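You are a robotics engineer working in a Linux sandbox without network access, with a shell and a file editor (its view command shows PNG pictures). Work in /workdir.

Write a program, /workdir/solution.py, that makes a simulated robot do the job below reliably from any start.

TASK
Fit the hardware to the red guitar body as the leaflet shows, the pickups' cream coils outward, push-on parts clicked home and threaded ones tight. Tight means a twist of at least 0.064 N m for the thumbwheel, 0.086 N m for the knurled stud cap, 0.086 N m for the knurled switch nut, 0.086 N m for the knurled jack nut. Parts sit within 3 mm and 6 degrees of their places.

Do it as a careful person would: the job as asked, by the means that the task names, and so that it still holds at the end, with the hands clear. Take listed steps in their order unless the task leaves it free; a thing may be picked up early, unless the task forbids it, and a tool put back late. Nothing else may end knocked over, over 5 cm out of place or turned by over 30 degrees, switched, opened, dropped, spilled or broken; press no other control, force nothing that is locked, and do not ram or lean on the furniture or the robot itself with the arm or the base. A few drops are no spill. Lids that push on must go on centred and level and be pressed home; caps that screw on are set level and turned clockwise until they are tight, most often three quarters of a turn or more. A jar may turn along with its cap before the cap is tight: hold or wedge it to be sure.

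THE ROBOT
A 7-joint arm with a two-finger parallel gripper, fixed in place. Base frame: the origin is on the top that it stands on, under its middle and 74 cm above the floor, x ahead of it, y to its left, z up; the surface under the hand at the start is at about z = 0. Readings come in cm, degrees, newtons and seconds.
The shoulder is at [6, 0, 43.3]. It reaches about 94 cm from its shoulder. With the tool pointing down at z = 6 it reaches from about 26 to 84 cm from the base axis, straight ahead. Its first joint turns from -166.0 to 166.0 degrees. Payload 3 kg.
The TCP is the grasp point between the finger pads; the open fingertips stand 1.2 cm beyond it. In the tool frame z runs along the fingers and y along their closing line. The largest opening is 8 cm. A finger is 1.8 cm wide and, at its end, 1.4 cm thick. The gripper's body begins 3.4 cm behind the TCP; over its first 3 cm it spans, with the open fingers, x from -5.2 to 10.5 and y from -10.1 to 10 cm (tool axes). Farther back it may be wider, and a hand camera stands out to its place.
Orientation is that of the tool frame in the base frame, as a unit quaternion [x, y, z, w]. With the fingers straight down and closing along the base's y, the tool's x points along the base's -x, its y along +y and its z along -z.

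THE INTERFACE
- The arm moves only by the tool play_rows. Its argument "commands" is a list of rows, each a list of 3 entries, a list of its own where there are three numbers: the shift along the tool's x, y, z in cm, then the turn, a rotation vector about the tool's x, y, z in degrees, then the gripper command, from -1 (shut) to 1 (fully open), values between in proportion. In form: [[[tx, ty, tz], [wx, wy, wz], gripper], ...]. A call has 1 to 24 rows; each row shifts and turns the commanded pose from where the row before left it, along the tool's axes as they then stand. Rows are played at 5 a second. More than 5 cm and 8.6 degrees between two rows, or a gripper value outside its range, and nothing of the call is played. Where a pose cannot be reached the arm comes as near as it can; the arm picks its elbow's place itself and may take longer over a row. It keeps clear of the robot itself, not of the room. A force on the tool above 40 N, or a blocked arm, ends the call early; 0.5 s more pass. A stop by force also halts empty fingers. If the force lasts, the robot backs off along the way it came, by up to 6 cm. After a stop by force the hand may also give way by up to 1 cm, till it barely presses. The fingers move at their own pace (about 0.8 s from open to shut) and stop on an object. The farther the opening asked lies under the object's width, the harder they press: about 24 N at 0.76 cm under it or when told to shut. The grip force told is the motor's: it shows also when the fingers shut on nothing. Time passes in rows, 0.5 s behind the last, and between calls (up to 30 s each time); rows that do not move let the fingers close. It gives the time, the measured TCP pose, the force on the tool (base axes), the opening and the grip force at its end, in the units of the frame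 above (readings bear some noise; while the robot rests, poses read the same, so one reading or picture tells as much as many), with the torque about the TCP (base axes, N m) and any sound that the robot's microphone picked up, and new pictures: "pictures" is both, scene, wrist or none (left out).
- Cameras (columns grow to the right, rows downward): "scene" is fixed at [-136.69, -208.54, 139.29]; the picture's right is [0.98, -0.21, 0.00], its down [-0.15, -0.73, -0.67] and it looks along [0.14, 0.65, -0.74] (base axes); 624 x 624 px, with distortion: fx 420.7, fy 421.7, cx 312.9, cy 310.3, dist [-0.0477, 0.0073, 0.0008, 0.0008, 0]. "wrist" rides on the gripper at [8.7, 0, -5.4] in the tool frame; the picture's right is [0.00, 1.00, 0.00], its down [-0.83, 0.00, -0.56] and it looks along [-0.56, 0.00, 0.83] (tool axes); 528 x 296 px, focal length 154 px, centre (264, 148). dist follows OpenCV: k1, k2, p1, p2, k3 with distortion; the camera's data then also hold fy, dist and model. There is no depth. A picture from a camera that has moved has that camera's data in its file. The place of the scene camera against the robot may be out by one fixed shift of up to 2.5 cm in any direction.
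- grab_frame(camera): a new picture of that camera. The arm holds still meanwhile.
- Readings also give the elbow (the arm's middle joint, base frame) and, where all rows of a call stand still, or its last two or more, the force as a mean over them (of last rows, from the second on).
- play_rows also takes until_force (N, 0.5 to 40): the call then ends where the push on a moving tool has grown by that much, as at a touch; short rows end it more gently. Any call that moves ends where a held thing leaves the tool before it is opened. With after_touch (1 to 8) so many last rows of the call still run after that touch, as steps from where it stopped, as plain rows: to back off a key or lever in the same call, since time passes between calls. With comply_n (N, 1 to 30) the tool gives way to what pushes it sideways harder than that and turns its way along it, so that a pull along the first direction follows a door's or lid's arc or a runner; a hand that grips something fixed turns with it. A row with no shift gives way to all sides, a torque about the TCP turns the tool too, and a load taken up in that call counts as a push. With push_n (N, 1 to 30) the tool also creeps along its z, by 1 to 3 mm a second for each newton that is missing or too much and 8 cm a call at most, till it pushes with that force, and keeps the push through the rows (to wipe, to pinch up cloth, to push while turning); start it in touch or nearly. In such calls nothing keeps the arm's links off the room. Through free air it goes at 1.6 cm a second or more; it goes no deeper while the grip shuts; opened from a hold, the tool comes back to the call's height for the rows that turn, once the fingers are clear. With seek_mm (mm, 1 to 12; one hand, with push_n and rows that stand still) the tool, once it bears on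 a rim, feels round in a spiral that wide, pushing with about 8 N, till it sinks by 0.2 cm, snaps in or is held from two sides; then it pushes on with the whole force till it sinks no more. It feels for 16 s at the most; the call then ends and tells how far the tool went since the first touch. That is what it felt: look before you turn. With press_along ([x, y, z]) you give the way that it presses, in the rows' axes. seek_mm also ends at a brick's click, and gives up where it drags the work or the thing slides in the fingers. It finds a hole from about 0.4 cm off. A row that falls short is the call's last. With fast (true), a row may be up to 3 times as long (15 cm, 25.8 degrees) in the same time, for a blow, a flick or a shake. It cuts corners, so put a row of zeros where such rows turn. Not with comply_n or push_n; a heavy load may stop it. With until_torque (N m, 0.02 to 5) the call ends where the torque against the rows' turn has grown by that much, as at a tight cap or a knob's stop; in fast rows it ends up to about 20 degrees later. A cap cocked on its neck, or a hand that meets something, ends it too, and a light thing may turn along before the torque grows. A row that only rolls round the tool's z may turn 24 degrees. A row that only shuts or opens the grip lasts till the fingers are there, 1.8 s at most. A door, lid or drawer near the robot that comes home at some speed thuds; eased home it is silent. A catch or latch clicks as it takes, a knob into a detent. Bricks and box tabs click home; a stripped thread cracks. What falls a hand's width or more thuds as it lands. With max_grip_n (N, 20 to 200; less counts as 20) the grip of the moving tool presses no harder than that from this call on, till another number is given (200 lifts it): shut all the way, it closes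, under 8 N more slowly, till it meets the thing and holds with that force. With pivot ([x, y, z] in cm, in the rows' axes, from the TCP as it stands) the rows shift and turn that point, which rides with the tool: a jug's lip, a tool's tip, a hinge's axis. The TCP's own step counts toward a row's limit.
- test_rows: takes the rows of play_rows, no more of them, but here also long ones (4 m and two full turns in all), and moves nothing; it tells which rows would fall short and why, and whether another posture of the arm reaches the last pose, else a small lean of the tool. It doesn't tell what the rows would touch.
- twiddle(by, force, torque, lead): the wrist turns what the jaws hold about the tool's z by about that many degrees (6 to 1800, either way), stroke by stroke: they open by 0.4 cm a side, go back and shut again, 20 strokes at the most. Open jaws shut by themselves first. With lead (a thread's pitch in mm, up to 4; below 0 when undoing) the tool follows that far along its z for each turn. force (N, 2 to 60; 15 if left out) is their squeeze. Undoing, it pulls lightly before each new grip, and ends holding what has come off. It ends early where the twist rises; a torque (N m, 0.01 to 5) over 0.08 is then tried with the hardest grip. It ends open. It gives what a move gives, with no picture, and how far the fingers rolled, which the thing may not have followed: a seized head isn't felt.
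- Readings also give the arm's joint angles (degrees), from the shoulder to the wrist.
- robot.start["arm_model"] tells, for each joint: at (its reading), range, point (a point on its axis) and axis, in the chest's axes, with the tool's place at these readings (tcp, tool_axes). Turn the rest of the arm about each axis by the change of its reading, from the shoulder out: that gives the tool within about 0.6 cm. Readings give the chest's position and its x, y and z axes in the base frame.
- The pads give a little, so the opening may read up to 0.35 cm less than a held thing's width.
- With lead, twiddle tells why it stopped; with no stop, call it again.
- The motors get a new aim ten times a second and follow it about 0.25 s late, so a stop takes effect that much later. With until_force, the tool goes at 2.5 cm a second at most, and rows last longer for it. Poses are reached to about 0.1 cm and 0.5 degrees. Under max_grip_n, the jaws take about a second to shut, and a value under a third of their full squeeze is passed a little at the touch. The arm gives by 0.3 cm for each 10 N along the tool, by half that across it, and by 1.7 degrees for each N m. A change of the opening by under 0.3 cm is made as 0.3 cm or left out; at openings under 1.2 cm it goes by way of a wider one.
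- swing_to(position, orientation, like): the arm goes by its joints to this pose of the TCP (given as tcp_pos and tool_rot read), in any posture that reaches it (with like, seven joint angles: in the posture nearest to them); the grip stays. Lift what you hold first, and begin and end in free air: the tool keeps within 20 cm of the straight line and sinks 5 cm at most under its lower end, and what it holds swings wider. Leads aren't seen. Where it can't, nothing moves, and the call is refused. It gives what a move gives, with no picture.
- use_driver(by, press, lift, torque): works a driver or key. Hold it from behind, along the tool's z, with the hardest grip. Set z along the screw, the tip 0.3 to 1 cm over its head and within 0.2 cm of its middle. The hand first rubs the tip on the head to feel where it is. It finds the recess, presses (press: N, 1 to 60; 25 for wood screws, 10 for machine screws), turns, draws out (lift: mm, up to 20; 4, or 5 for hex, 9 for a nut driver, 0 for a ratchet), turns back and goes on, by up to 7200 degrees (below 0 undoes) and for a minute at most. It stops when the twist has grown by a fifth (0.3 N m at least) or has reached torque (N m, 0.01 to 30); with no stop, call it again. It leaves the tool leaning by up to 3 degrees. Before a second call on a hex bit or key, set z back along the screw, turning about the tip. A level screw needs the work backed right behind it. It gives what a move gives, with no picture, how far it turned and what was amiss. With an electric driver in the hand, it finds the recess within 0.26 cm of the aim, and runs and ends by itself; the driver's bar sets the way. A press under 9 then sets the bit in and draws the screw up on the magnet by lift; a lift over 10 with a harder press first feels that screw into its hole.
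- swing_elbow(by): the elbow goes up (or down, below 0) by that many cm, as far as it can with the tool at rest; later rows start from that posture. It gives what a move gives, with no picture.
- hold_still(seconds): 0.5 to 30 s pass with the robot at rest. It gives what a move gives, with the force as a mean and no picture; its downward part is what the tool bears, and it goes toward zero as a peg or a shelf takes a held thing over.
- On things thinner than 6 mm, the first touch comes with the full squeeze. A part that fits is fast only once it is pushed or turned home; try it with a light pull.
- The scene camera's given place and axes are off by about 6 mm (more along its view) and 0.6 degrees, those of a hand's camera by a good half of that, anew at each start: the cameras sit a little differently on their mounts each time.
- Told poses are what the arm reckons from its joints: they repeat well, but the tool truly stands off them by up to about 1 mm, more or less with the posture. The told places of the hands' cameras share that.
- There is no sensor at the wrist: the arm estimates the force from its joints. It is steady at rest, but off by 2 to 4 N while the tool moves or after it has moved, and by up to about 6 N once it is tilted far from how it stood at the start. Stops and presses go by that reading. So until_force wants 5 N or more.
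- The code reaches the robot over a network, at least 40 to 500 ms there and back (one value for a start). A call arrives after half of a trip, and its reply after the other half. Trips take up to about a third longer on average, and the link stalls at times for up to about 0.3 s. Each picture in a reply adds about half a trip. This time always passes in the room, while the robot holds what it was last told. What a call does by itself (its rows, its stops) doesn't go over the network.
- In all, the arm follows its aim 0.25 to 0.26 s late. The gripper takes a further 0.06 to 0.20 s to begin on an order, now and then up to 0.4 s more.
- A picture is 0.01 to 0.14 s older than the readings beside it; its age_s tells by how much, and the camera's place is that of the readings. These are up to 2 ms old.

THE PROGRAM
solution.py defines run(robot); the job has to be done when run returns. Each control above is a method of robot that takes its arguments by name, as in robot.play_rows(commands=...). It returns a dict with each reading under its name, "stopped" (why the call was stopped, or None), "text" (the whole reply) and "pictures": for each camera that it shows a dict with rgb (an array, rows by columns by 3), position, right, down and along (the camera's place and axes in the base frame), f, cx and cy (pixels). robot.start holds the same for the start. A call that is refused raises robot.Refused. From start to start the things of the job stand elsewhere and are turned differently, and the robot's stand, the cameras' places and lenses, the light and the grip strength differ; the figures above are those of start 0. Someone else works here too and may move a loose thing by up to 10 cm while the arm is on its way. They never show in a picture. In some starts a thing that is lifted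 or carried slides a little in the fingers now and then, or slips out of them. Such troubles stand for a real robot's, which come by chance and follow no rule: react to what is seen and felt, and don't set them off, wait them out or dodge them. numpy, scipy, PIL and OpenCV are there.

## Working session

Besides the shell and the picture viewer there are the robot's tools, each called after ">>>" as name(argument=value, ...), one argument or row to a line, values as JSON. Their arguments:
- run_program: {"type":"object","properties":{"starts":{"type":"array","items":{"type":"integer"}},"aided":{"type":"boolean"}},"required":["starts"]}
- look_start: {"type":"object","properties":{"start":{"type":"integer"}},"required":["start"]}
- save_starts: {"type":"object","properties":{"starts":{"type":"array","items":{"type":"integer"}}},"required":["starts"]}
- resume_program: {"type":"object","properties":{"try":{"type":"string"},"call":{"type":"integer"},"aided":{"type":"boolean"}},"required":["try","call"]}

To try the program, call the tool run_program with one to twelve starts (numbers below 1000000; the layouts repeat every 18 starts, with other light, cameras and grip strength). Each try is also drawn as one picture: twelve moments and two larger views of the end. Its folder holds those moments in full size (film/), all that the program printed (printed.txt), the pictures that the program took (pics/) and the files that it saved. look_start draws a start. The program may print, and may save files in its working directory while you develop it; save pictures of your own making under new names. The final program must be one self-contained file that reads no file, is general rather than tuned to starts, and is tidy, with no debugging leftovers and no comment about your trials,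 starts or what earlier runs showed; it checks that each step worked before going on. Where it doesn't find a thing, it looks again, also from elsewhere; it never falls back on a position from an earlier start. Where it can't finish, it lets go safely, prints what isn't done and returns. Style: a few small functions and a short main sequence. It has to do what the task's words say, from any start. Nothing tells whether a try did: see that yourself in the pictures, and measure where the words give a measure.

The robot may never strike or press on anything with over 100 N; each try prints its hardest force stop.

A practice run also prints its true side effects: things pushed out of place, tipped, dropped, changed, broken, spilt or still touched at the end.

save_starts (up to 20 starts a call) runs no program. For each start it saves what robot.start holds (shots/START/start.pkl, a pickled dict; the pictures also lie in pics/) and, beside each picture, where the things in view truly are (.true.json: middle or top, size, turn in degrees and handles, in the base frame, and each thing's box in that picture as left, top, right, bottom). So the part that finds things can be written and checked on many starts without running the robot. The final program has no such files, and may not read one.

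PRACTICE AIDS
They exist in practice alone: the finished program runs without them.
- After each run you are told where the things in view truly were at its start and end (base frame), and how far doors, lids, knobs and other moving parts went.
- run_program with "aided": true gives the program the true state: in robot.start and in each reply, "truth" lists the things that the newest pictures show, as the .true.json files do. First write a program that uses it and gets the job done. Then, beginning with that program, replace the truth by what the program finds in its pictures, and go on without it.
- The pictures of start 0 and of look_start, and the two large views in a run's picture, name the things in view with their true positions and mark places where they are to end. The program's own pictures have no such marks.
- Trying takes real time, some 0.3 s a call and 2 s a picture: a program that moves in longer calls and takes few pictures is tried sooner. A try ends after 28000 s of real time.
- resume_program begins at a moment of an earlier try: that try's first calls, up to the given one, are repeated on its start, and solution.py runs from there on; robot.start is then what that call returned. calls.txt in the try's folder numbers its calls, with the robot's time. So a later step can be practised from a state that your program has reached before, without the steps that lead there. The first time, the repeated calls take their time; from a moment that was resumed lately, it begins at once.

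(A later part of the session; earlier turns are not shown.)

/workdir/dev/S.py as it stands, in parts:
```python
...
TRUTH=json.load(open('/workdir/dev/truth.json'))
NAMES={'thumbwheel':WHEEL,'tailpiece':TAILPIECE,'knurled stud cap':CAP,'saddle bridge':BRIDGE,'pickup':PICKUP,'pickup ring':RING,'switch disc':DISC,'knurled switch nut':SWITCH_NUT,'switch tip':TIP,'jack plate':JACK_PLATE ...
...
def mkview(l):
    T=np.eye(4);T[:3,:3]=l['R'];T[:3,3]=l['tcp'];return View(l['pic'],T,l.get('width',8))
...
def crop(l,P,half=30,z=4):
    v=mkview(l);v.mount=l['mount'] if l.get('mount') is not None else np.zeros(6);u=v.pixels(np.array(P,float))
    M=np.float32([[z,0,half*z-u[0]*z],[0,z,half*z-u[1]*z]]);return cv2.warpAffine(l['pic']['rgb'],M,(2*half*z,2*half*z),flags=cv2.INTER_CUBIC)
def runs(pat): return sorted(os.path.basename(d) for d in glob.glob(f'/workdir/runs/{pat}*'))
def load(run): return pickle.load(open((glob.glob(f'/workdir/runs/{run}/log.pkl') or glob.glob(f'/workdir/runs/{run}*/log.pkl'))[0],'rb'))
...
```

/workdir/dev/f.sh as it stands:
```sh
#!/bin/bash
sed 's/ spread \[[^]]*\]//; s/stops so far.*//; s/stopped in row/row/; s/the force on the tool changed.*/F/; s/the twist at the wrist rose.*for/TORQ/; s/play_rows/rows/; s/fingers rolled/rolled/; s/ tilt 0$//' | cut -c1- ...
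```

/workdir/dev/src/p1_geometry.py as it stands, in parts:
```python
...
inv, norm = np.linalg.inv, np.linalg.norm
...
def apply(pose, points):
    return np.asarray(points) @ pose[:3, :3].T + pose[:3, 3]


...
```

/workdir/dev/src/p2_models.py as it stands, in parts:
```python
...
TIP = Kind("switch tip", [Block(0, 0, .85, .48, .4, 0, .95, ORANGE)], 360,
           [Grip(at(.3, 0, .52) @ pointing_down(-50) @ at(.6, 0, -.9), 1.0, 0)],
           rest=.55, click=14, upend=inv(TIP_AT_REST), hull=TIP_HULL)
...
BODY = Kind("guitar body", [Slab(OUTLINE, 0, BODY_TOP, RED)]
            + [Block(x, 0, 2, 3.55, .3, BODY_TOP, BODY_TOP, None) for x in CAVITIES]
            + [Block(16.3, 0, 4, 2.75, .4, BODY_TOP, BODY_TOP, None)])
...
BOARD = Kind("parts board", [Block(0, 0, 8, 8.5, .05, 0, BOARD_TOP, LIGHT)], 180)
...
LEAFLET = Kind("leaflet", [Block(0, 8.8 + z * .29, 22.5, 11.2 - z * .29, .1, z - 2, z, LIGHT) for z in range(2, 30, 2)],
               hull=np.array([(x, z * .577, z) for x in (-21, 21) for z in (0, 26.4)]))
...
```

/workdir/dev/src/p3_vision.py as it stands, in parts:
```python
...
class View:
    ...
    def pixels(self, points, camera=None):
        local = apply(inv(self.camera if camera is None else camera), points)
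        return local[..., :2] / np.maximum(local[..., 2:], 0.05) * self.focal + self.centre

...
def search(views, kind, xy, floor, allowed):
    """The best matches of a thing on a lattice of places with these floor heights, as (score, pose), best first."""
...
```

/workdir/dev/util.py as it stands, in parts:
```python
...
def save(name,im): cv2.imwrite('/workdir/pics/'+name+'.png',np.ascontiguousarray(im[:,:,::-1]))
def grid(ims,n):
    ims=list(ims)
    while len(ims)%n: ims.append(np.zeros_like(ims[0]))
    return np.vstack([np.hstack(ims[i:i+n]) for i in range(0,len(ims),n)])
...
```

View /workdir/pics/a.png

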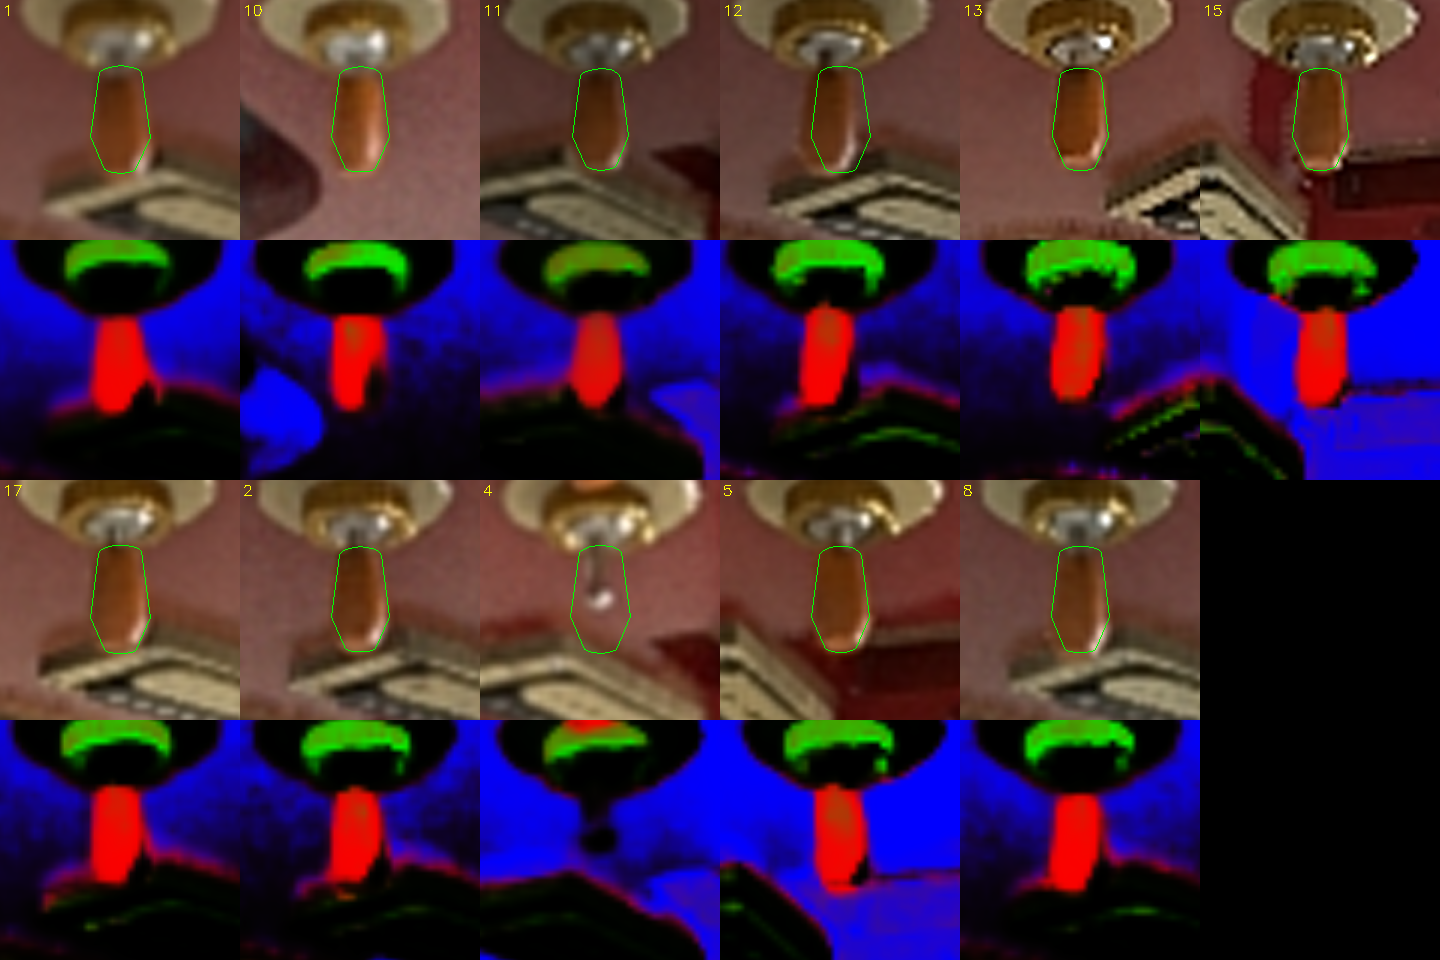

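```bash
cd /workdir/runs; for d in 035_start*; do grep -B3 "TROUBLE.*slipped" $d/dbg.txt | grep -v "^--" | ../dev/f.sh 200 | sed "s/^/${d#035_start} /" | cut -c1-230; done; cd ../dev; python - <<'E'
from S import *
for r in runs('035_'):
    L=load(r);seen=set()
    for i,l in enumerate(L):
        for t in l['truth']:
            k=NAMES.get(t['name'])
            if k and k not in(TIP,BODY,BOARD,LEAFLET) and (t.get('tilt') or 0)>6 and not l['load']:
                key=(t['name'],round(t['centre'][0]),round(t['centre'][1]))
                if key not in seen: seen.add(key);print(r,i,l['step'],t['name'],t['centre'],t['tilt'])
E
```

```text
11   . 425 t999.6 rows 8 {'until_force': 8} [ 38.43 -32.44   2.61] F [0.4, -1.9, 1.5] w 8.0 g 0.0 q [-46  41   0 135  -2   2 -89]  
11   . 426 t1001.1 rows 3 {'max_grip_n': 200} [ 38.42 -32.43   2.61] F [0.6, -1.8, 1.4] w 6.9 g 41.0 q [-46  41   0 135  -2   2 -89]  
11   . 427 t1002.8 rows 5  [ 38.43 -32.52   4.94] F [1.9, -0.7, 0.7] w 0.0 g 18.3 q [-46  37   1 137  -2   4 -89] row 4: the held thing left the tool; the commanded pose is now the measured one 
11 TROUBLE the pickup slipped out of the fingers
11   . 930 t1997.4 rows 5  [43.81 49.74  5.76] F [1.3, 0.6, -2.1] w 3.31 g 40.8 q [ 52  49   0 104   0  26 -24]  
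11   . 931 t1998.4 rows 1  [43.78 49.66  9.62] F [3.0, 0.7, 0.6] w 3.31 g 40.5 q [ 52  44   0 107   0  28 -24]  
11   . 932 t2000.5 swing_to   [40.29 42.57  8.76] F [1.1, -0.9, 1.6] w 0.0 g 28.6 q [ 41  38   8 121 -24  23 -71] the held thing left the tool; the commanded pose is now the measured one 
11 TROUBLE the control plate slipped out of the fingers
12   . 270 t592.2 rows 8 {'until_force': 8} [15.04 45.26  1.67] F [0.0, 2.0, 1.1] w 2.53 g 0.1 q [ 78  43   0 134  -1   1 -40]  
12   . 271 t593.6 rows 3 {'max_grip_n': 200} [15.03 45.25  1.69] F [0.0, 2.1, 1.3] w 1.47 g 28.5 q [ 78  43   0 134  -1   1 -40]  
12   . 272 t595.2 rows 5  [15.03 45.25  4.55] F [-0.1, 2.6, -1.9] w 0.0 g 20.0 q [ 77  38   0 136  -1   4 -40] row 5: the held thing left the tool; the commanded pose is now the measured one 
12 TROUBLE the stud cap slipped out of the fingers
12   . 777 t1461.9 rows 1  [ 48.19 -28.46   9.94] F [2.0, 2.0, -2.2] w 0.78 g 29.0 q [-33  32   0 132   0  15 -22]  
12   . 778 t1462.9 rows 2  [ 44.09 -25.68   9.94] F [-0.7, -0.1, -1.5] w 0.78 g 28.8 q [-33  28   0 141   0  10 -22]  
12   . 779 t1465.0 swing_to   [45.86 -3.81  9.3 ] F [2.2, 2.2, -2.2] w 0.0 g 21.0 q [-22  27   9 147 -39   9 -11] the held thing left the tool; the commanded pose is now the measured one 
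12 TROUBLE the pickup ring slipped out of the fingers
12   . 1511 t2738.9 rows 3  [ 26.22 -18.38  13.03] F [-0.7, 1.7, -0.7] w 2.3 g 29.1 q [-16  13  -7 166  75   1   5]  
12   . 1512 t2741.4 swing_to   [39.89 -6.35 13.4 ] F [1.0, 0.8, -2.2] w 2.3 g 29.1 q [  5  14 -11 164  10   0 -24]  
12   . 1513 t2742.9 swing_to   [41.11  0.89 13.36] F [-1.3, 2.2, -0.6] w 0.0 g 23.0 q [ 11  15 -11 163 -12  -2 -34] the held thing left the tool; the commanded pose is now the measured one heard: thud
12 TROUBLE the black knob slipped out of the fingers
13   . 394 t898.6 rows 5  [-0.75 36.26  4.26] F [-1.9, 0.3, 1.2] w 1.15 g 30.7 q [ 76  38   9 141 -84   5 -58]  
13   . 395 t899.9 rows 2  [-0.8  36.27  9.89] F [-0.8, 0.4, 1.4] w 1.15 g 30.6 q [ 66  27  20 150 -66   9 -76]  
13   . 396 t901.5 swing_to   [12.13 34.82  9.83] F [-1.0, -0.8, 1.6] w 0.0 g 24.4 q [ 49  26  16 151 -72   7 -76] the held thing left the tool; the commanded pose is now the measured one 
13 TROUBLE the bridge slipped out of the fingers
13   . 706 t1353.7 rows 8 {'until_force': 8} [ 17.61 -26.77   2.61] F [-1.2, 1.0, 1.4] w 4.9 g 0.0 q [-34  41 -13 144 119  10  -4]  
13   . 707 t1355.1 rows 3 {'max_grip_n': 200} [ 17.61 -26.77   2.61] F [-1.4, 1.0, 2.2] w 3.78 g 30.8 q [-34  41 -13 144 119  10  -4]  
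13   . 708 t1356.4 rows 5  [ 17.68 -26.79   5.05] F [-1.9, -0.4, 1.1] w 0.11 g 0.0 q [-36  35 -11 148 114   7   0] row 5: the held thing left the tool; the commanded pose is now the measured one 
13 TROUBLE the pickup slipped out of the fingers
15   . 403 t902.0 rows 5  [ 7.88 39.3   4.32] F [-1.2, -0.7, 0.7] w 1.15 g 40.5 q [ 87  36  -1 148  -3  -4   0]  
15   . 404 t903.1 rows 2  [ 7.83 39.27  9.98] F [0.2, 1.7, 0.8] w 1.15 g 39.8 q [ 87  24   0 152  -3   2   0]  
15   . 405 t904.6 swing_to   [19.33 35.53  9.93] F [1.0, 0.4, 1.0] w 0.0 g 30.7 q [ 64  24   0 154 -26   1 -29] the held thing left the tool; the commanded pose is now the measured one heard: thud
15 TROUBLE the bridge slipped out of the fingers
15   . 1195 t2280.8 rows 2  [  1.17 -32.32  10.51] F [-0.3, -2.1, 0.1] w 2.31 g 39.9 q [-71  23 -11 155  75   4  -7]  
15   . 1196 t2283.1 swing_to   [ 27.81 -27.48   9.77] F [2.4, -1.4, 0.1] w 2.31 g 39.6 q [-43  22  -5 157   5   4 -32]  
15   . 1197 t2285.3 swing_to   [37.1  -4.07  9.72] F [-0.7, -0.2, -1.3] w 0.0 g 31.2 q [-17  21   0 159 -54   4 -56] the held thing left the tool; the commanded pose is now the measured one heard: thud
15 TROUBLE the black knob slipped out of the fingers
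035_start1 172 19 volume knob [19.8, 16.2, 5.7] 41
035_start10 125 18 tone knob [41.3, 18.6, 5.4] 90
035_start11 127 15 control plate [37.5, 45.7, 1.2] 8
035_start11 153 16 tone knob [22.2, 30.7, 5.7] 42
035_start12 273 19 volume knob [22.6, 17.8, 5.6] 90
```

```bash
cd /workdir/runs; n=$(grep -n "==== step 4" 035_start6/dbg.txt | head -1 | cut -d: -f1); m=$(grep -n "==== step 3" 035_start6/dbg.txt | head -1 | cut -d: -f1);  grep -n "TROUBLE\|====" 035_start6/dbg.txt | head -12; grep "found stud" 035_start6/dbg.txt | head -4; sed -n "$((n)),$((n+36))p" 035_start6/dbg.txt | ../dev/f.sh 170
```

```text
1:==== step 0 thumbwheel call 1 real 1
157:==== step 1 thumbwheel call 148 real 606
250:==== step 2 tailpiece call 230 real 1004
296:==== step 3 stud cap call 265 real 1071
375:==== step 4 stud cap call 332 real 1277
382:TROUBLE the stud cap is not in sight
383:==== step 4 stud cap call 336 real 1282
456:TROUBLE the stud cap is not where it was
457:==== step 4 stud cap call 405 real 1400
530:TROUBLE the stud cap is out of reach
531:==== step 4 stud cap call 477 real 1510
598:TROUBLE the stud cap is not in sight
found stud cap [25.4 17.2  0. ] 0.61  
found stud cap [15.4 16.   0. ] 0.25  
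found stud cap [-6.2 -9.4  0. ] 0.23 WRONG 33.3 
==== step 4 stud cap call 332 real 1277
  . 333 t875.5 swing_to   [33.51  4.39 13.4 ] F [0.8, 0.1, -0.6] w 2.75 g 0.0 q [ -12   14    2  161 -101   -1  -57]  
  . 334 t877.4 swing_to   [28.35  2.16 13.88] F [1.1, 0.0, 0.7] w 2.75 g 0.0 q [  13   15  -22  159 -134   -8  -38]  
  . pic 44
body [ 0.   -0.02] 0.04 [-0.02  0.04  0.05] support 0.84
seated stud cap [ 0.04  0.06 -0.18] -0.0 support 0.18 like 0.17 | off [-8.16 -0.02] foot 0.00 yaw 0.0
EMPTY False
TROUBLE the stud cap is not in sight
==== step 4 stud cap call 336 real 1282
  . 337 t880.8 rows 1  [28.35  2.15 13.84] F [1.0, 0.2, 0.5] w 2.75 g 0.1 q [  13   15  -22  159 -134   -8  -38]  
  . 338 t882.0 rows 1  [28.38  2.26 13.85] F [0.9, 0.0, -0.1] w 2.75 g 0.2 q [  14   15  -22  159 -134   -8  -38]  
  . pic 45
body [0.02 0.04] 0.04 [-0.03  0.03  0.03] support 0.83
seated stud cap [-0.05  0.01 -0.01] -0.0 support 0.16 like 0.13 | off [-8.14  0.02] foot 0.00 yaw 0.0
  . 341 t886.2 rows 3 {'max_grip_n': 200} [28.38  2.25 13.85] F [0.8, 0.0, -0.1] w 8.0 g 0.0 q [  14   15  -22  159 -134   -8  -38]  
  . 342 t889.0 swing_to   [47.14 -3.81 16.24] F [-0.3, -0.5, 1.5] w 8.0 g 0.0 q [ 11  14 -13 148 -67  27 -19]  
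  . 343 t891.7 swing_to   [42.99  3.72 20.63] F [-0.8, 0.0, 1.6] w 8.0 g 0.1 q [  6  13   0 137   0  63   0]  
  . 344 t894.7 swing_to   [16.84 35.6  20.64] F [-0.4, -0.3, 1.3] w 8.0 g 0.1 q [ 70  13   2 137   0  63   0]  
  . pic 46
  . 347 t899.0 swing_to   [36.89 20.78 20.67] F [-1.8, 0.3, 1.5] w 8.0 g 0.0 q [ 33  13   0 137   0  63   0]  
  . pic 47
  . 350 t903.3 swing_to   [43.01 -3.24 20.64] F [-0.4, 2.2, 2.0] w 8.0 g 0.1 q [ -5  13   0 137   0  63   0]  
  . pic 48
  . 353 t907.8 swing_to   [ 32.7  -25.82  20.62] F [0.9, 1.1, 0.7] w 8.0 g 0.1 q [-45  13   1 137   0  63   0]  
  . pic 49
  . 356 t912.0 swing_to   [ 10.51 -36.89  20.61] F [1.8, -0.4, -1.1] w 8.0 g 0.1 q [-80  13  -2 137   0  63   0]  
  . pic 50
  . 359 t916.4 swing_to   [-13.72 -31.52  20.65] F [1.3, -0.9, -2.0] w 8.0 g 0.0 q [-118   13   -3  136    0   63    0]  
  . pic 51
  . 362 t919.7 rows 1  [-12.07 -28.87  20.6 ] F [-1.0, -1.8, -1.1] w 8.0 g 0.0 q [-117    9   -4  143    0   61    0]  
  . 363 t922.3 swing_to   [ 21.38 -50.11  30.87] F [-1.6, 0.6, -1.6] w 8.0 g 0.0 q [-71  11  -2 121   0  59   0]  
  . pic 52
  . 366 t927.3 swing_to   [ 46.63 -33.11  30.92] F [-0.2, 2.0, -0.3] w 8.0 g 0.1 q [-38  11   0 121   0  60   0]  
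  . pic 53
  . 369 t931.5 swing_to   [58.08 -4.54 30.93] F [-1.2, -1.3, 0.1] w 8.0 g 0.1 q [ -6  10   1 121   0  59   0]  
  . pic 54
  . 372 t936.5 swing_to   [51.86 25.3  30.89] F [-1.3, 0.8, 0.1] w 8.0 g 0.1 q [ 27  11   1 121   0  59   0]  
```

```bash
cd /workdir/runs; sed -n "435,456p;520,531p" 035_start6/dbg.txt | ../dev/f.sh 170 | grep -v "^found [^s]"; cd ../dev; python - <<'E'
from S import *
L=load('035_start6')
P=np.array([15.3,16.0,.6]);c=[]
for i,l in enumerate(L[:100]):
    v=mkview(l);u=v.pixels(P)
    if apply(inv(v.camera),P)[2]>1 and 0<u[0]<528 and 0<u[1]<296:
        im=crop(l,P,30,4).copy();cv2.putText(im,f"{i} {l['by'][-1]} {v.free[int(u[1]),int(u[0])]:.0f}",(2,15),0,.5,(255,255,0),1);c.append(im)
save('a',grid(c[:24],6))
print([ (t['name'],t['centre']) for t in TRUTH['6'] if 'cap' in t['name']] if isinstance(TRUTH['6'],list) else TRUTH['6'].keys())
E
```

```text
found switch disc [46.  29.   1.7] 0.72  
found stud cap [15.4 16.   0. ] 0.25  
found switch nut [ 37.2 -41.8   1.7] 0.51  
found switch tip [ 41.4 -54.2   0. ] 0.50  
survey [ 0.1  -0.33 -0.15  0.15 -0.27 -0.2 ] 17 16 body [32.27 -8.29] -90.4 boards [array([46.53, 25.6 ]), array([ 43.71, -45.15])]
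  . 398 t1000.4 rows 3 {'max_grip_n': 200} [ 20.38 -62.36  16.72] F [1.5, 0.0, 0.2] w 5.5 g 0.0 q [-75  48  -1  82   1  71   0]  
  . 399 t1003.1 rows 7  [ 14.82 -37.96  16.69] F [0.1, 0.3, 1.2] w 5.5 g 0.3 q [-72  15  -4 142   1  44  -1]  
  . 400 t1006.2 swing_to   [39.8  -6.11 12.75] F [-1.1, -0.9, 1.6] w 5.5 g 0.1 q [ -8  24  -1 138   0  54   0]  
  . 401 t1009.0 swing_to   [22.31 24.56  9.99] F [-0.7, 1.2, 2.8] w 5.5 g 0.2 q [ 55  32   2 134  -3  64   0]  
  . 402 t1010.4 rows 2  [19.53 20.44  9.96] F [-1.4, 2.3, 1.4] w 5.5 g 0.1 q [ 54  29   2 144  -3  58   1]  
  . 403 t1011.7 rows 2  [19.58 20.39  5.5 ] F [-1.7, 0.9, 3.1] w 5.5 g 0.1 q [ 54  37   2 140  -4  54   1]  
  . pic 63
  cand stud cap [15.46 16.11  0.  ] moved [0.06 0.11] support 0.3 like 0.03 | off [0.16 0.11] foot 0.00 yaw -0.0
again stud cap 0.62 moved [0.06 0.11] | off [0.16 0.11] foot 0.00 yaw -0.0
TROUBLE the stud cap is not where it was
found stud cap [-6.2 -9.4  0. ] 0.23 WRONG 33.3 
found switch nut [ 37.2 -41.8   1.7] 0.53  
found switch tip [ 41.2 -54.4   0. ] 0.46  
survey [ 0.1  -0.33 -0.15  0.15 -0.27 -0.2 ] 20 16 body [32.26 -8.29] -90.4 boards [array([46.51, 25.59]), array([ 43.71, -45.15])]
TROUBLE the stud cap is out of reach
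==== step 4 stud cap call 477 real 1510
[('knurled stud cap', [25.4, 17.2, 0.6]), ('knurled stud cap', [15.3, 16.0, 0.6])]
```

View /workdir/pics/a.png

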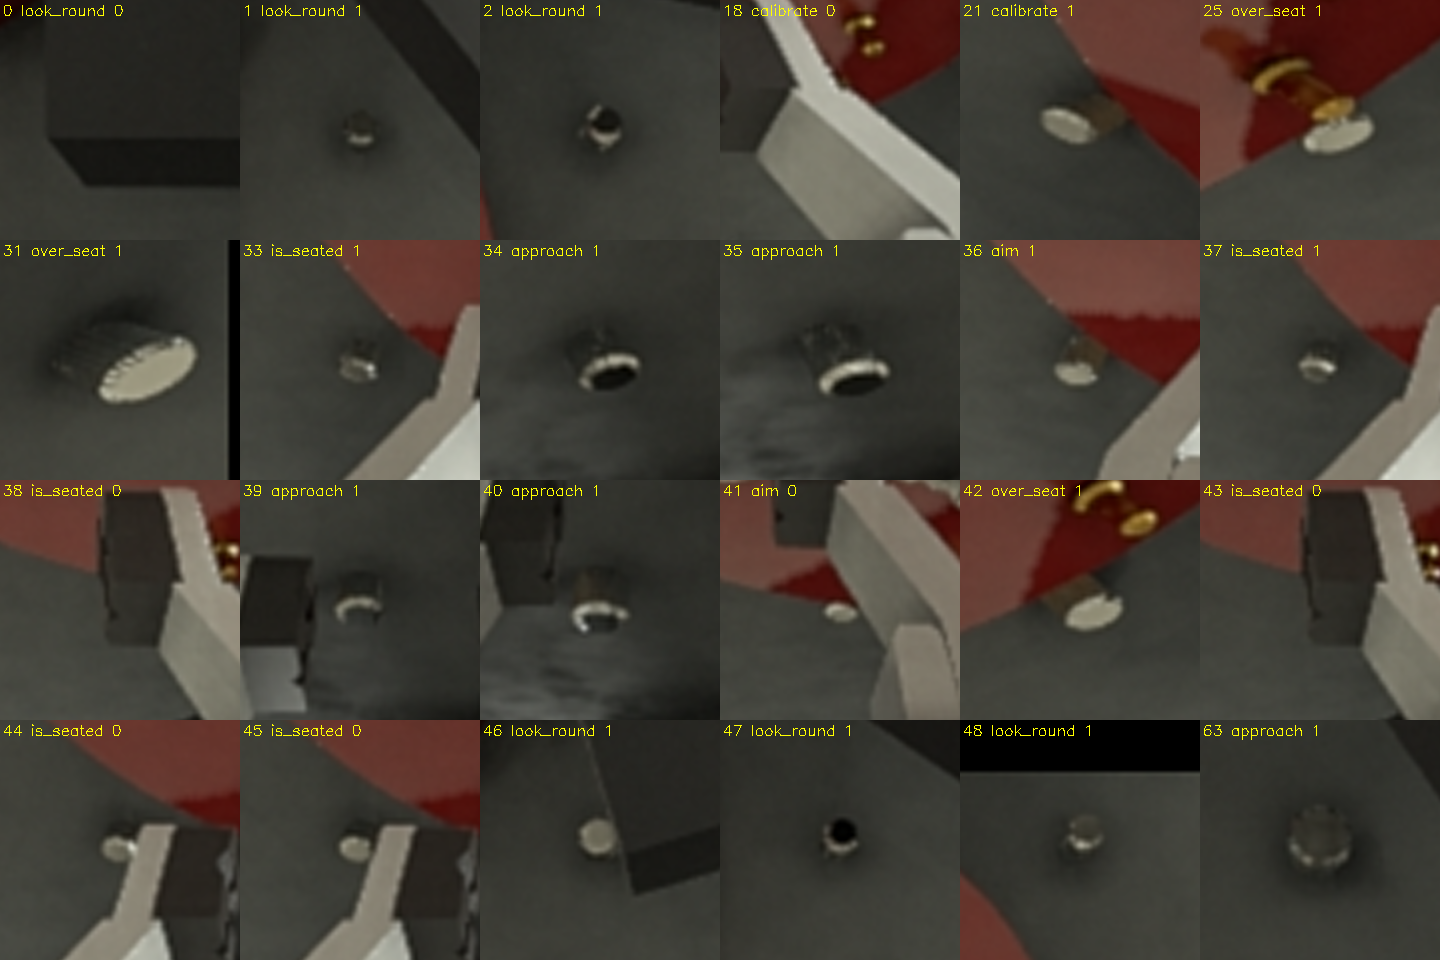

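```bash
cd /workdir/runs; sed -n "528,557p;690,696p" 035_start1/dbg.txt | ../dev/f.sh 170 | grep -v "cand\|hold_st"; echo; grep -n "TROUBLE" 035_start12/dbg.txt 035_start5/dbg.txt | head -12;  for d in 035_start*; do grep -v "^  \." $d/dbg.txt | awk -v k="pickup call" -v d=${d#035_start} '/^====/{on=index($0,k)>0; if(on) printf "\n%s:%s ", d,$3} on&&/^(touch|sought|pressed|click|TROUBLE)/{s=$0; gsub(/ +/," ",s); sub(/pickup /,"",s); sub(/True False /,"",s); printf "%s ", substr(s,1,42)}' ; done | cut -c1-220
```

```text
  . 449 t1006.7 rows 1  [30.12 13.85  9.94] F [-2.7, -0.4, -0.4] w 6.86 g 29.2 q [  -8   24   17  158 -100    7   19]  
  . 450 t1007.6 rows 1  [30.11 13.74  9.9 ] F [-2.7, -0.2, -0.1] w 6.86 g 28.7 q [  -8   24   17  158 -101    7   20]  
  . 451 t1011.1 rows 24 {'until_force': 6} [30.11 13.78  7.42] F [-3.6, -2.4, 7.1] w 6.86 g 29.2 q [ -10   31   19  154 -110   10   28] row 14: F
touch pickup True False [-0.03  0.01  1.92]
  . 452 t1017.7 rows 3 {'push_n': 9, 'seek_mm': 3} [30.05 14.02  6.07] F [-1.5, -0.8, 0.8] w 6.86 g 28.9 q [ -11   34   20  152 -114   11   32] row 3: it sank and bears a
sought [-0.09  0.25  0.57]
  . 453 t1019.2 rows 4  [30.15 13.78  9.9 ] F [-2.5, -1.0, -0.6] w 6.86 g 28.9 q [  -8   24   17  158 -100    7   19]  
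  . pic 62
held [-0.08  0.01 -0.03] [ 0.   -5.38  0.08] support 0.26 | off [-0.04  0.13] foot 0.58 yaw -0.1 tilt 1
body [-0.02  0.01] 0.01 [-0.03  0.04  0.02] support 0.71
  . 456 t1021.7 rows 1  [30.06 13.79  9.98] F [-2.3, -0.7, -0.5] w 6.86 g 28.9 q [  -8   24   18  158 -100    7   19]  
  . 457 t1022.6 rows 1  [30.15 13.82  9.8 ] F [-2.7, -0.8, -0.3] w 6.86 g 29.5 q [  -8   24   17  157 -100    7   19]  
  . 458 t1023.5 rows 1  [30.13 13.74  9.95] F [-2.1, -1.1, -0.7] w 6.86 g 29.2 q [  -8   24   17  158 -100    7   19]  
  . 459 t1027.0 rows 24 {'until_force': 6} [30.09 13.74  7.33] F [-1.6, -0.9, 2.9] w 6.86 g 29.3 q [  -9   31   19  153 -110   10   28] row 14: F
touch pickup True False [-0.03 -0.04  1.83]
  . 460 t1032.5 rows 3 {'push_n': 9, 'seek_mm': 3} [30.05 14.1   6.09] F [-1.9, 0.0, 1.9] w 6.86 g 29.6 q [ -12   35   21  151 -118   11   35] row 3: it sank and bears ag
sought [-0.07  0.32  0.59]
  . 461 t1034.0 rows 4  [30.16 13.85  9.87] F [-2.4, -0.2, -0.9] w 6.86 g 29.4 q [  -7   24   17  157 -100    7   20]  
  . pic 63
held [-0.13  0.01 -0.02] [-0.   -7.04  0.44] support 0.31 | off [-0.04  0.22] foot 0.62 yaw -0.3 tilt 2
body [-0.   -0.02] 0.04 [-0.    0.04  0.04] support 0.69
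  . 464 t1036.5 rows 1  [30.07 13.68  9.95] F [-2.7, 0.1, -1.1] w 6.86 g 29.2 q [  -7   24   17  158 -101    6   20]  
  . 465 t1037.4 rows 1  [30.05 13.79  9.91] F [-2.7, -0.3, -1.0] w 6.86 g 29.2 q [ -7  24  17 158 -99   7  19]  
  . 466 t1038.2 rows 1  [30.17 13.78  9.9 ] F [-2.6, 0.2, -0.8] w 6.86 g 29.4 q [  -7   24   17  157 -100    7   20]  
  . 467 t1041.9 rows 24 {'until_force': 6} [30.14 13.69  7.31] F [-2.8, -1.1, -0.5] w 6.86 g 29.1 q [  -9   31   18  153 -111   10   29] row 15: F
touch pickup True False [ 0.03 -0.07  1.81]
  . 468 t1059.2 rows 3 {'push_n': 9, 'seek_mm': 3} [30.14 13.63  7.17] F [-7.3, 2.3, 8.6] w 6.86 g 29.5 q [  -8   31   17  153 -107   10   24]  the tool went since the fi
sought [ 0.03 -0.13  1.67]
  . 469 t1060.5 rows 3  [30.3  13.54  9.63] F [-2.9, -1.4, -0.5] w 6.86 g 29.1 q [  -8   24   17  157 -100    7   19]  
TROUBLE the pickup does not go onto its seat
  . 584 t1241.6 rows 1  [ 17.56 -16.14   5.7 ] F [-2.8, -1.8, 1.0] w 4.88 g 0.0 q [ -69   30    0  161  -88    8 -128]  
  . 585 t1242.5 rows 1  [ 17.69 -16.16   5.83] F [-3.2, -2.3, 0.8] w 4.88 g 0.1 q [ -69   30    0  161  -87    8 -129]  
  . 586 t1244.8 rows 8 {'until_force': 8} [ 17.62 -16.11   2.81] F [-2.6, -1.4, 1.1] w 4.88 g 0.2 q [ -68   38    0  155  -99    8 -117]  
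  . 587 t1246.3 rows 3 {'max_grip_n': 200} [ 17.63 -16.12   2.79] F [-2.2, -1.9, 1.5] w 3.8 g 30.2 q [ -68   38    0  155  -99    8 -116]  
  . 588 t1248.0 rows 5  [ 17.61 -16.02   5.85] F [-2.8, -2.4, 0.1] w 3.8 g 30.2 q [ -69   30    0  161  -88    8 -128]  
  . 589 t1250.1 rows 2  [ 17.62 -16.11  11.86] F [-2.3, -1.9, -0.3] w 3.8 g 29.9 q [ -88   11   20  173  -57   15 -157]  out of reach, approached as far as the arm can: r
TROUBLE the arm fell short of its aim

035_start12/dbg.txt:319:TROUBLE the stud cap slipped out of the fingers
035_start12/dbg.txt:615:TROUBLE the robot refused a move (it found no way there; nothing moved)
035_start12/dbg.txt:782:TROUBLE the pickup does not go onto its seat
035_start12/dbg.txt:920:TROUBLE the pickup ring slipped out of the fingers
035_start12/dbg.txt:1040:TROUBLE the pickup ring is not where it was
035_start12/dbg.txt:1113:TROUBLE the pickup ring is not where it was
035_start12/dbg.txt:1795:TROUBLE the black knob slipped out of the fingers
035_start12/dbg.txt:1894:TROUBLE the black knob does not click home
035_start12/dbg.txt:1946:TROUBLE the black knob is not in sight
035_start12/dbg.txt:2000:TROUBLE the black knob is not in sight
035_start12/dbg.txt:2053:TROUBLE the black knob is not in sight
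035_start12/dbg.txt:2106:TROUBLE the black knob is not in sight

1:6 touch [-0.03 0.01 1.92] sought [-0.09 0.25 0.57] touch [-0.03 -0.04 1.83] sought [-0.07 0.32 0.59] touch [ 0.03 -0.07 1.81] sought [ 0.03 -0.13 1.67] TROUBLE the does not go onto its seat 
1:6 touch [-0.02 0.02 0.01] pressed 0 [-0.02 0.02 0. ] 
1:7 TROUBLE the arm fell short of its aim 
1:7 touch [0. 0. 0.04] pressed 0 [0. 0. 0.04] 
10:6 touch [ 0.09 0.01 -0.05] pressed 0 [ 0.01 -0.04 -0.06] 
10:7 touch [ 0.03 -0.01 0.04] pressed 0 [ 0.03 -0.01 0.04] 
11:6 TROUBLE the slipped out of the fingers 
11:6 touch [ 0.03 -0.02 -0.01] pressed 0 [-0.02 -0.01 -0.01] 
11:7 touch [-0.06 -0.01 -0.05] pressed 0 [-0.06 0. -0.06] 
12:6 TROUBLE the robot refused a move (it found 
12:6 touch [-0.03 0.06 1.22] sought [ 0.13 -0.14 0.09] pressed 0 [ 0.12 -0.13 0.09] 
12:7 touch [0.05 0.03 0.53] sought [-0.07 0.08 0.43] touch [ 0.12 -0.02 1.76] sought [-0.06 0.24 0.37] touch [-0.01 0.04 0.42] sought [-0.16 0.07 0.35] TROUBLE the does not go onto its seat 
12:7 touch [ 0.03 0.03 -0.06] pressed 0 [ 0.03 0.03 -0.07] 
13:6 TROUBLE the robot refused a move (it found 
13:6 TROUBLE the robot refused a move (it found 
13:6 touch [ 0.04 -0.04 0.01] pressed 0 [ 0.04 -0.03 0.01] 
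13:7 TROUBLE the slipped out of the fingers 
13:7 touch [-0.06 0.01 -0.04] pressed 0 [-0.06 0.01 -0.05] 
15:6 touch [ 0.01 -0.1 -0.04] pressed 0 [ 0.02 -0.09 -0.05] 
15:7 TROUBLE the robot refused a move (it found 
15:7 touch [-0.02 0.04 0.04] pressed 0 [-0.01 0. 0.04] 
17:6 touch False True [ 0.08 0.05 -0.15] 
17:7 touch [ 0.01 -0.02 -0.06] pressed 0 [ 0.01 -0.02 -0.07] 
2:6 touch [-0.03 -0. -0.01] pressed 0 [-0.02 0.01 -0.02] 
2:7 touch [0.02 0.05 1.2 ] sought [-0.07 -0.02 -0.04] pressed 0 [-0.07 -0.02 -0.04] 
4:6 touch [-0.03 -0.09 0.06] pressed 0 [-0.01 -0.09 0.07] 
4:7 touch [-0.06 0.05 0.1 ] pressed 0 [-0.05 0.05 0.1 ] 
5:6 touch [-0.01 -0.03 0.03] pressed 0 [ 0. -0.03 0.03] 
5:7 TROUBLE the is out of reach 
5:7 touch [-0.01 -0.02 0.05] pressed 0 [-0.01 -0.02 0.05] 
8:6 TROUBLE the robot refused a move (it found 
8:6 touch [-0.05 0.08 0.05] pressed 0 [-0.05 0.08 0.05] 
8:7 touch [ 0.06 -0. 1.2 ] sought [-0.12 -0.16 0.06] pressed 0 [-0.1 -0.13 0.06] 
```

```bash
cd /workdir/runs; for d in 035_start* 028_*; do grep -v "^  \." $d/dbg.txt | awk -v d=${d#035_start} '/^====/{st=$3" "$4" "$5} /^held/{print d, st, $0}' ; done | ../dev/f.sh 200 | python -c "
import sys,re
import numpy as np
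for l in sys.stdin:
    m=re.search(r'held \[(.*?)\] \[(.*?)\] support ([\d.]+) \| off \[(.*?)\] foot (\S+) yaw (\S+)( tilt (\d+))?',l)
    if not m or 'tip' in l: continue
    a,r,o=[np.array(m[i].split(),float) for i in (1,2,4)]
    if abs(float(m[5]))>.14 or np.abs(a).max()>.2 or np.abs(o).max()>.17 or float(m[3])<.36 or (m[8] and int(m[8])>2) : print(re.sub(' +',' ',l).strip()[:150])
"
```

```text
1 6 pickup call held [-0.42 -0. -0.04] [ 0. -7.69 -0.15] support 0.36 | off [-0. 0.17] foot 0.64 yaw 0.0 tilt 1
1 6 pickup call held [-0.08 0.01 -0.03] [ 0. -5.38 0.08] support 0.26 | off [-0.04 0.13] foot 0.58 yaw -0.1 tilt 1
1 6 pickup call held [-0.13 0.01 -0.02] [-0. -7.04 0.44] support 0.31 | off [-0.04 0.22] foot 0.62 yaw -0.3 tilt 2
1 8 pickup ring held [ 0.2 0.02 -0.04] [-0. -0.02 -0.16] support 0.2 | off [-0.08 -0.15] foot 1.43 yaw 0.3 tilt 8
10 3 stud cap held [-0.32 0. -0.04] [ 0. -1.64 0. ] support 0.35 | off [-0.18 -0.06] foot 0.12 yaw -0.0 tilt 1
10 17 black knob held [-0.07 0.02 -0.02] [ 0. -2.02 -0. ] support 0.45 | off [-0.49 36.5 ] foot 7.41 yaw 0.0
11 9 pickup ring held [-0.04 -0.01 -0.01] [ 0. -1.09 0.22] support 0.26 | off [-0.06 0.05] foot 0.87 yaw 0.1 tilt 5
11 15 control plate held [-0.21 -0.05 -0.15] [ 0. -0.91 0.4 ] support 0.3 | off [-0.24 -0.45] foot 0.15 yaw -2.6 tilt 8
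11 16 cream knob held [-0.09 0.03 -0.01] [0. 1.07 0. ] support 0.61 | off [-0.18 -0.03] foot -0.07 yaw 0.0
11 16 cream knob held [-0.08 0.02 -0.01] [-0. -0.96 0. ] support 0.59 | off [-0.73 -0.13] foot 3.26 yaw 0.0 tilt 42
11 16 cream knob held [0.24 0.01 0.03] [-0. 4.38 0. ] support 0.4 | off [ 0.3 -0.01] foot 2.56 yaw -0.0
11 16 cream knob held [ 0.03 -0.01 -0.02] [0. 4.2 0. ] support 0.36 | off [-0.05 0.05] foot 2.68 yaw -0.0
12 1 thumbwheel call held [0.15 0. 0.03] [-0. 1.33 -0. ] support 0.74 | off [0.26 0.04] foot 0.20 yaw 0.0 tilt 1
12 2 tailpiece call held [ 0.08 -0.03 0.1 ] [ 0. -1.55 0.43] support 0.41 | off [0.13 0.09] foot 0.21 yaw -0.7
12 7 pickup call held [0.04 0. 0.1 ] [ 0. -3.73 0.24] support 0.21 | off [0.02 0.31] foot 0.34 yaw 0.1
12 7 pickup call held [0.32 0.01 0.15] [-0. 2.48 -0.65] support 0.56 | off [0.11 0.42] foot 0.24 yaw 0.6 tilt 1
12 7 pickup call held [-0.28 0.01 0.05] [-0. -2.3 0.31] support 0.63 | off [0.05 0.2 ] foot 0.14 yaw -0.1 tilt 1
12 18 cream knob held [ 0.18 -0.01 0.03] [-0. 1.94 -0. ] support 0.61 | off [0.14 0.19] foot 0.17 yaw -0.0
12 19 black knob held [-0.06 -0.01 -0.02] [ 0. 2.74 -0. ] support 0.53 | off [-0.09 -0.1 ] foot 0.08 yaw -0.0 tilt 5
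15 0 thumbwheel call held [-0. 0. -0.] [-0. -0.01 0. ] support 0.48 | off [ 0.06 -0.07] foot -0.03 yaw -0.0 tilt 3
15 1 thumbwheel call held [0.15 0.04 0.02] [-0. 1. 0.] support 0.65 | off [ 0.22 -0.04] foot 0.16 yaw -0.0
15 2 tailpiece call held [-0.06 0.02 0.07] [-0. -2.44 0.34] support 0.42 | off [ 0.08 -0.01] foot 0.15 yaw -0.4
15 15 control plate held [-0.05 -0.04 0.44] [ 0. -5.09 -0.17] support 0.63 | off [ 0.06 -0.03] foot 0.84 yaw 0.4 tilt 5
17 0 thumbwheel call held [-0.06 0.01 -0.01] [ 0. 1.04 -0. ] support 0.41 | off [0.02 0.01] foot 0.07 yaw -0.0 tilt 4
17 18 cream knob held [-0.01 -0. -0.01] [-0. 0.21 0. ] support 0.68 | off [ 0.65 -8.02] foot 2.68 yaw -0.0
17 19 black knob held [ 0.03 -0.01 -0.03] [ 0. -0.27 -0. ] support 0.35 | off [ 0.01 -0.01] foot 0.02 yaw 0.0
2 15 control plate held [ 0.07 -0.02 -0.04] [ 0. -0.04 -0.24] support 0.74 | off [ 0.03 -0.01] foot 0.18 yaw -0.2 tilt 1
4 0 thumbwheel call held [0.05 0.02 0.01] [ 0. -1.01 -0. ] support 0.49 | off [0.03 0. ] foot 0.11 yaw -0.0 tilt 3
5 0 thumbwheel call held [-0.03 0.01 -0. ] [-0. -0.45 -0. ] support 0.32 | off [-0.09 0.04] foot 0.06 yaw 0.0 tilt 3
5 16 cream knob held [-0.06 -0.01 -0.02] [-0. 0.74 -0. ] support 0.72 | off [-0.24 -0.06] foot -0.06 yaw 0.0
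5 18 cream knob held [-0.05 0. -0. ] [-0. 0.3 0. ] support 0.54 | off [-1.86 -7.85] foot 2.72 yaw 0.0
6 1 thumbwheel call held [-0.07 -0.01 -0.01] [ 0. 0.39 -0. ] support 0.54 | off [-0. 0.01] foot 0.04 yaw 0.0 tilt 3
8 0 thumbwheel call held [-0.03 -0.01 -0. ] [ 0. 0.91 -0. ] support 0.61 | off [-0.04 0.04] foot 0.06 yaw -0.0 tilt 4
028_start9 1 thumbwheel call held [ 0.11 -0.01 0.01] [-0. 4.18 0. ] support 0.3 | off [0.15 0. ] foot -0.00 yaw 0.0 tilt 1
```

```bash
cd /workdir/runs; n=$(grep -n "TROUBLE" 035_start5/dbg.txt | head -1 | cut -d: -f1); sed -n "$((n-12)),$((n))p" 035_start5/dbg.txt | ../dev/f.sh 150; grep "found pickup \[\|^plan pickup [0-9]" 035_start5/dbg.txt; echo; sed -n "918,1125p" 035_start12/dbg.txt | grep "ring\|TROUBLE" | ../dev/f.sh 150; echo; n=$(grep -n "TROUBLE" 035_start10/dbg.txt | head -1 | cut -d: -f1); sed -n "$((n-12)),$((n+12))p" 035_start10/dbg.txt | ../dev/f.sh 150
```

```text
body [-0.01  0.04] 0.03 [-0.05 -0.06  0.07] support 0.59
seated pickup [ 0.11 -0.03 -0.02] 0.0 support 0.8 like 0.66 | off [-0.17 -0.04] foot 0.00 yaw -0.2
==== step 7 pickup call 515 real 1596
  . 516 t1062.4 rows 3 {'max_grip_n': 200} [29.26  5.82 11.98] F [0.0, 2.3, 1.9] w 4.88 g 0.0 q [ -13   16    6  163 -107    2   30]  
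  . 517 t1064.5 swing_to   [32.12  1.92 10.5 ] F [-0.8, 1.4, 1.4] w 4.88 g 0.0 q [  6  16  -9 166 -53   7   9]  
  . 518 t1066.6 swing_to   [30.62 -3.18 10.85] F [0.5, 2.4, 2.0] w 4.88 g 0.0 q [ 26  16 -25 168   1  14 -10]  
  . 519 t1068.6 swing_to   [27.33 -4.3  11.98] F [0.1, 1.3, 1.0] w 4.88 g 0.0 q [ 43  15 -39 170  55  19 -30]  
  . 520 t1069.7 hold_still  {'seconds': 0.5} [27.32 -4.3  11.97] F [0.1, 1.2, 1.0] w 4.88 g 0.0 q [ 43  15 -39 170  55  19 -30]  
  . pic 67
body [ 0.03 -0.04] 0.01 [-0.02 -0.12 -0.04] support 0.63
seated pickup [-0.    0.08 -0.26] -0.0 support 0.22 like 0.02 | off [-3.67 -9.67] foot 0.00 yaw 179.7
EMPTY False
TROUBLE the pickup is out of reach
found pickup [ 22.58 -35.4    0.  ] 0.54  
found pickup [ 57.38 -35.4    0.  ] 0.44  
plan pickup 5.9 True [ 22.68 -35.35   2.6 ] [ 0. -0. -1.] 8.0
found pickup [ 57.38 -35.4    0.  ] 0.48  
plan pickup 2.8 False [ 57.51 -35.27   1.35] [ 0.  0. -1.] 7.985834176672126
plan pickup 5.9 True [ 55.03 -48.98   2.6 ] [ 0. -0. -1.] 4.9

TROUBLE the pickup ring slipped out of the fingers
==== step 8 pickup ring call 779 real 2037
seated pickup ring [ 0.    0.08 -0.09] 0.4 support 0.27 like -0.02 | off [-11.24  14.61] foot 0.00 yaw 48.5
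found pickup ring [ 43.2 -23.4   1.7] 0.60  
found pickup ring [ 45.  -15.6   1.7] 0.22 WRONG 8.0 
  cand pickup ring [ 43.34 -23.39   1.7 ] moved [0.14 0.01] support 0.66 like 0.58 | off [-0.06  0.01] foot 0.00 yaw 0.2
  cand pickup ring [ 44.46 -23.62   1.7 ] moved [ 1.26 -0.22] support 0.31 like 0.33 | off [ 1.06 -0.22] foot 0.00 yaw 0.6
  cand pickup ring [ 41.93 -23.07   1.7 ] moved [-1.27  0.33] support 0.29 like 0.32 | off [-1.47  0.33] foot 0.00 yaw -0.5
  cand pickup ring [ 43.34 -23.39   1.7 ] moved [0.14 0.01] support 0.66 like 0.58 | off [-0.06  0.01] foot 0.00 yaw 0.1
again pickup ring 1.54 moved [0.14 0.01] | off [-0.06  0.01] foot 0.00 yaw 0.1
plan pickup ring 8.3 True [ 42.52 -27.28   3.2 ] [ 0. -0. -1.] 2.0
touch pickup ring False True [ 0.02 -0.   -0.08]
seated pickup ring [0.09 0.03 0.06] 0.5 support 0.65 like 0.52 | off [0.05 0.03] foot 0.00 yaw -0.5
==== step 9 pickup ring call 874 real 2173
seated pickup ring [-0.19  0.03  0.02] -0.3 support 0.33 like -0.14 | off [ -0.67 -10.21] foot 0.00 yaw -0.5
  cand pickup ring [51.56 -4.47  0.  ] moved [ 6.56 11.13] support 0.21 like 0.2 | off [ 8.16 -3.77] foot -4.20 yaw -0.2
  cand pickup ring [48.85  0.29  0.  ] moved [ 3.85 15.89] support 0.31 like 0.18 | off [5.45 0.99] foot -4.20 yaw 89.7
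  cand pickup ring [46.11 -1.7   0.  ] moved [ 1.11 13.9 ] support 0.2 like 0.02 | off [ 2.71 -1.  ] foot -4.20 yaw 87.9
  cand pickup ring [ 45.07 -15.35   1.7 ] moved [0.07 0.25] support 0.11 like 0.0 | off [  1.67 -14.65] foot -2.50 yaw -50.5
again pickup ring 0.49 moved [ 3.85 15.89] | off [5.45 0.99] foot -4.20 yaw 89.7
TROUBLE the pickup ring is not where it was
==== step 9 pickup ring call 882 real 2183
seated pickup ring [-0.15  0.01  0.07] -0.4 support 0.31 like -0.14 | off [ -0.63 -10.21] foot 0.00 yaw -0.5
found pickup ring [39.4 53.6  1.7] 0.14 WRONG 40.4 
  cand pickup ring [39.55 53.54  1.7 ] moved [ 0.15 -0.06] support 0.27 like 0.16 | off [ 7.45 39.64] foot -2.50 yaw 15.0
  cand pickup ring [33.74 52.41  1.7 ] moved [-5.66 -1.19] support 0.21 like 0.16 | off [ 1.64 38.51] foot -2.50 yaw 15.2
  cand pickup ring [39.88 51.91  1.7 ] moved [ 0.48 -1.69] support 0.18 like 0.15 | off [ 7.78 38.01] foot -2.50 yaw 15.7
  cand pickup ring [39.48 53.51  1.7 ] moved [ 0.08 -0.09] support 0.14 like 0.13 | off [ 7.38 39.61] foot -2.50 yaw 38.8
again pickup ring 0.73 moved [ 0.15 -0.06] | off [ 7.45 39.64] foot -2.50 yaw 15.0
TROUBLE the pickup ring is not where it was
==== step 9 pickup ring call 953 real 2282
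seated pickup ring [-0.17  0.01  0.03] -0.4 support 0.31 like -0.14 | off [ -0.66 -10.21] foot 0.00 yaw -0.5

held [0.01 0.   0.  ] [-0.    0.57  0.  ] support 0.65 | off [-0.03 -0.09] foot 0.07 yaw 0.0 tilt 1
body [0.03 0.04] 0.03 [ 0.04 -0.03 -0.12] support 0.56
  . 1004 t2300.2 rows 1  [20.47 17.86  9.2 ] F [2.0, 0.1, 2.2] w 2.29 g 41.8 q [  25   24    7  157 -128    3  -79]  
  . 1005 t2301.3 rows 1  [20.61 17.88  9.2 ] F [0.6, 0.3, 0.9] w 2.29 g 42.0 q [  24   24    7  157 -129    4  -78]  
  . 1006 t2302.3 rows 1  [20.56 18.    9.19] F [2.2, 1.1, -1.7] w 2.29 g 41.7 q [  26   24    6  157 -126    3  -80]  
  . 1007 t2306.1 rows 17 {'until_force': 6} [20.54 18.01  7.4 ] F [1.1, -0.3, 0.8] w 2.29 g 42.2 q [  21   29   11  155 -132    7  -75] row 14: F
touch cream knob True False [0.   0.07 0.2 ]
  . 1008 t2309.5 rows 9 {'push_n': 14} [20.55 18.04  7.34] F [4.0, 1.7, 13.6] w 2.29 g 41.5 q [ -58   71   53  167 -122   63 -129]  out of reach, appr
pressed 0 [0.01 0.1  0.14]
  . 1009 t2312.1 rows 3 {'max_grip_n': 200} [20.55 18.04  7.34] F [1.3, 0.2, 1.1] w 3.51 g 0.0 q [ -58   71   53  167 -122   63 -129]  
  . 1010 t2313.4 rows 2  [20.49 17.88  8.78] F [1.8, 1.8, -0.9] w 3.51 g 0.0 q [ -59   69   56  168 -118   63 -130]  
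  . 1011 t2315.7 rows 3 {'max_grip_n': 200} [20.5  17.89  8.76] F [2.0, 1.6, -0.9] w 0.0 g 31.8 q [ -59   69   56  168 -118   63 -129]  
TROUBLE the arm has no clear way
==== step 18 cream knob call 1011 real 3274
  . 1012 t2319.9 rows 3 {'max_grip_n': 200} [20.5  17.89  8.75] F [2.0, 1.6, -1.0] w 0.81 g 0.0 q [ -59   69   56  168 -118   63 -129]  
  . 1013 t2323.0 rows 3  [20.52 17.95 11.09] F [0.8, 0.1, -2.9] w 0.81 g 0.0 q [   2   20   24  164 -110    9 -103]  
  . 1014 t2325.2 rows 3 {'max_grip_n': 200} [20.53 17.95 11.08] F [0.8, 0.0, -2.9] w 3.51 g 0.0 q [   2   20   24  164 -110    9 -103]  
  . 1015 t2327.9 swing_to   [20.58 17.96 13.65] F [1.9, 1.3, -1.2] w 3.51 g 0.1 q [  58   16  -21  158 -134   -8  -67]  
  . 1016 t2329.3 hold_still  {'seconds': 0.5} [20.57 17.95 13.64] F [2.0, 1.4, -1.1] w 3.51 g 0.1 q [  58   16  -21  158 -134   -8  -67]  
  . pic 125
body [-0.03 -0.04] 0.02 [ 0.02 -0.01  0.11] support 0.63
seated cream knob [0.07 0.11 0.01] -0.0 support 0.23 like 0.01 | off [-20.78  -0.68] foot 0.70 yaw 0.0 tilt 90
  . 1018 t2332.2 rows 3 {'max_grip_n': 200} [20.58 17.96 13.65] F [0.1, -0.1, -1.1] w 7.99 g 0.1 q [  58   16  -21  158 -134   -8  -67]  
  . 1019 t2334.9 swing_to   [37.83 26.87 16.17] F [-0.7, 1.1, -1.6] w 7.99 g 0.1 q [ 53  14  -9 147 -67  27 -33]  
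  . 1020 t2337.6 swing_to   [29.42 28.9  20.67] F [3.4, -0.2, 0.9] w 7.99 g 0.1 q [ 51  13   0 136   0  63   0]  
```

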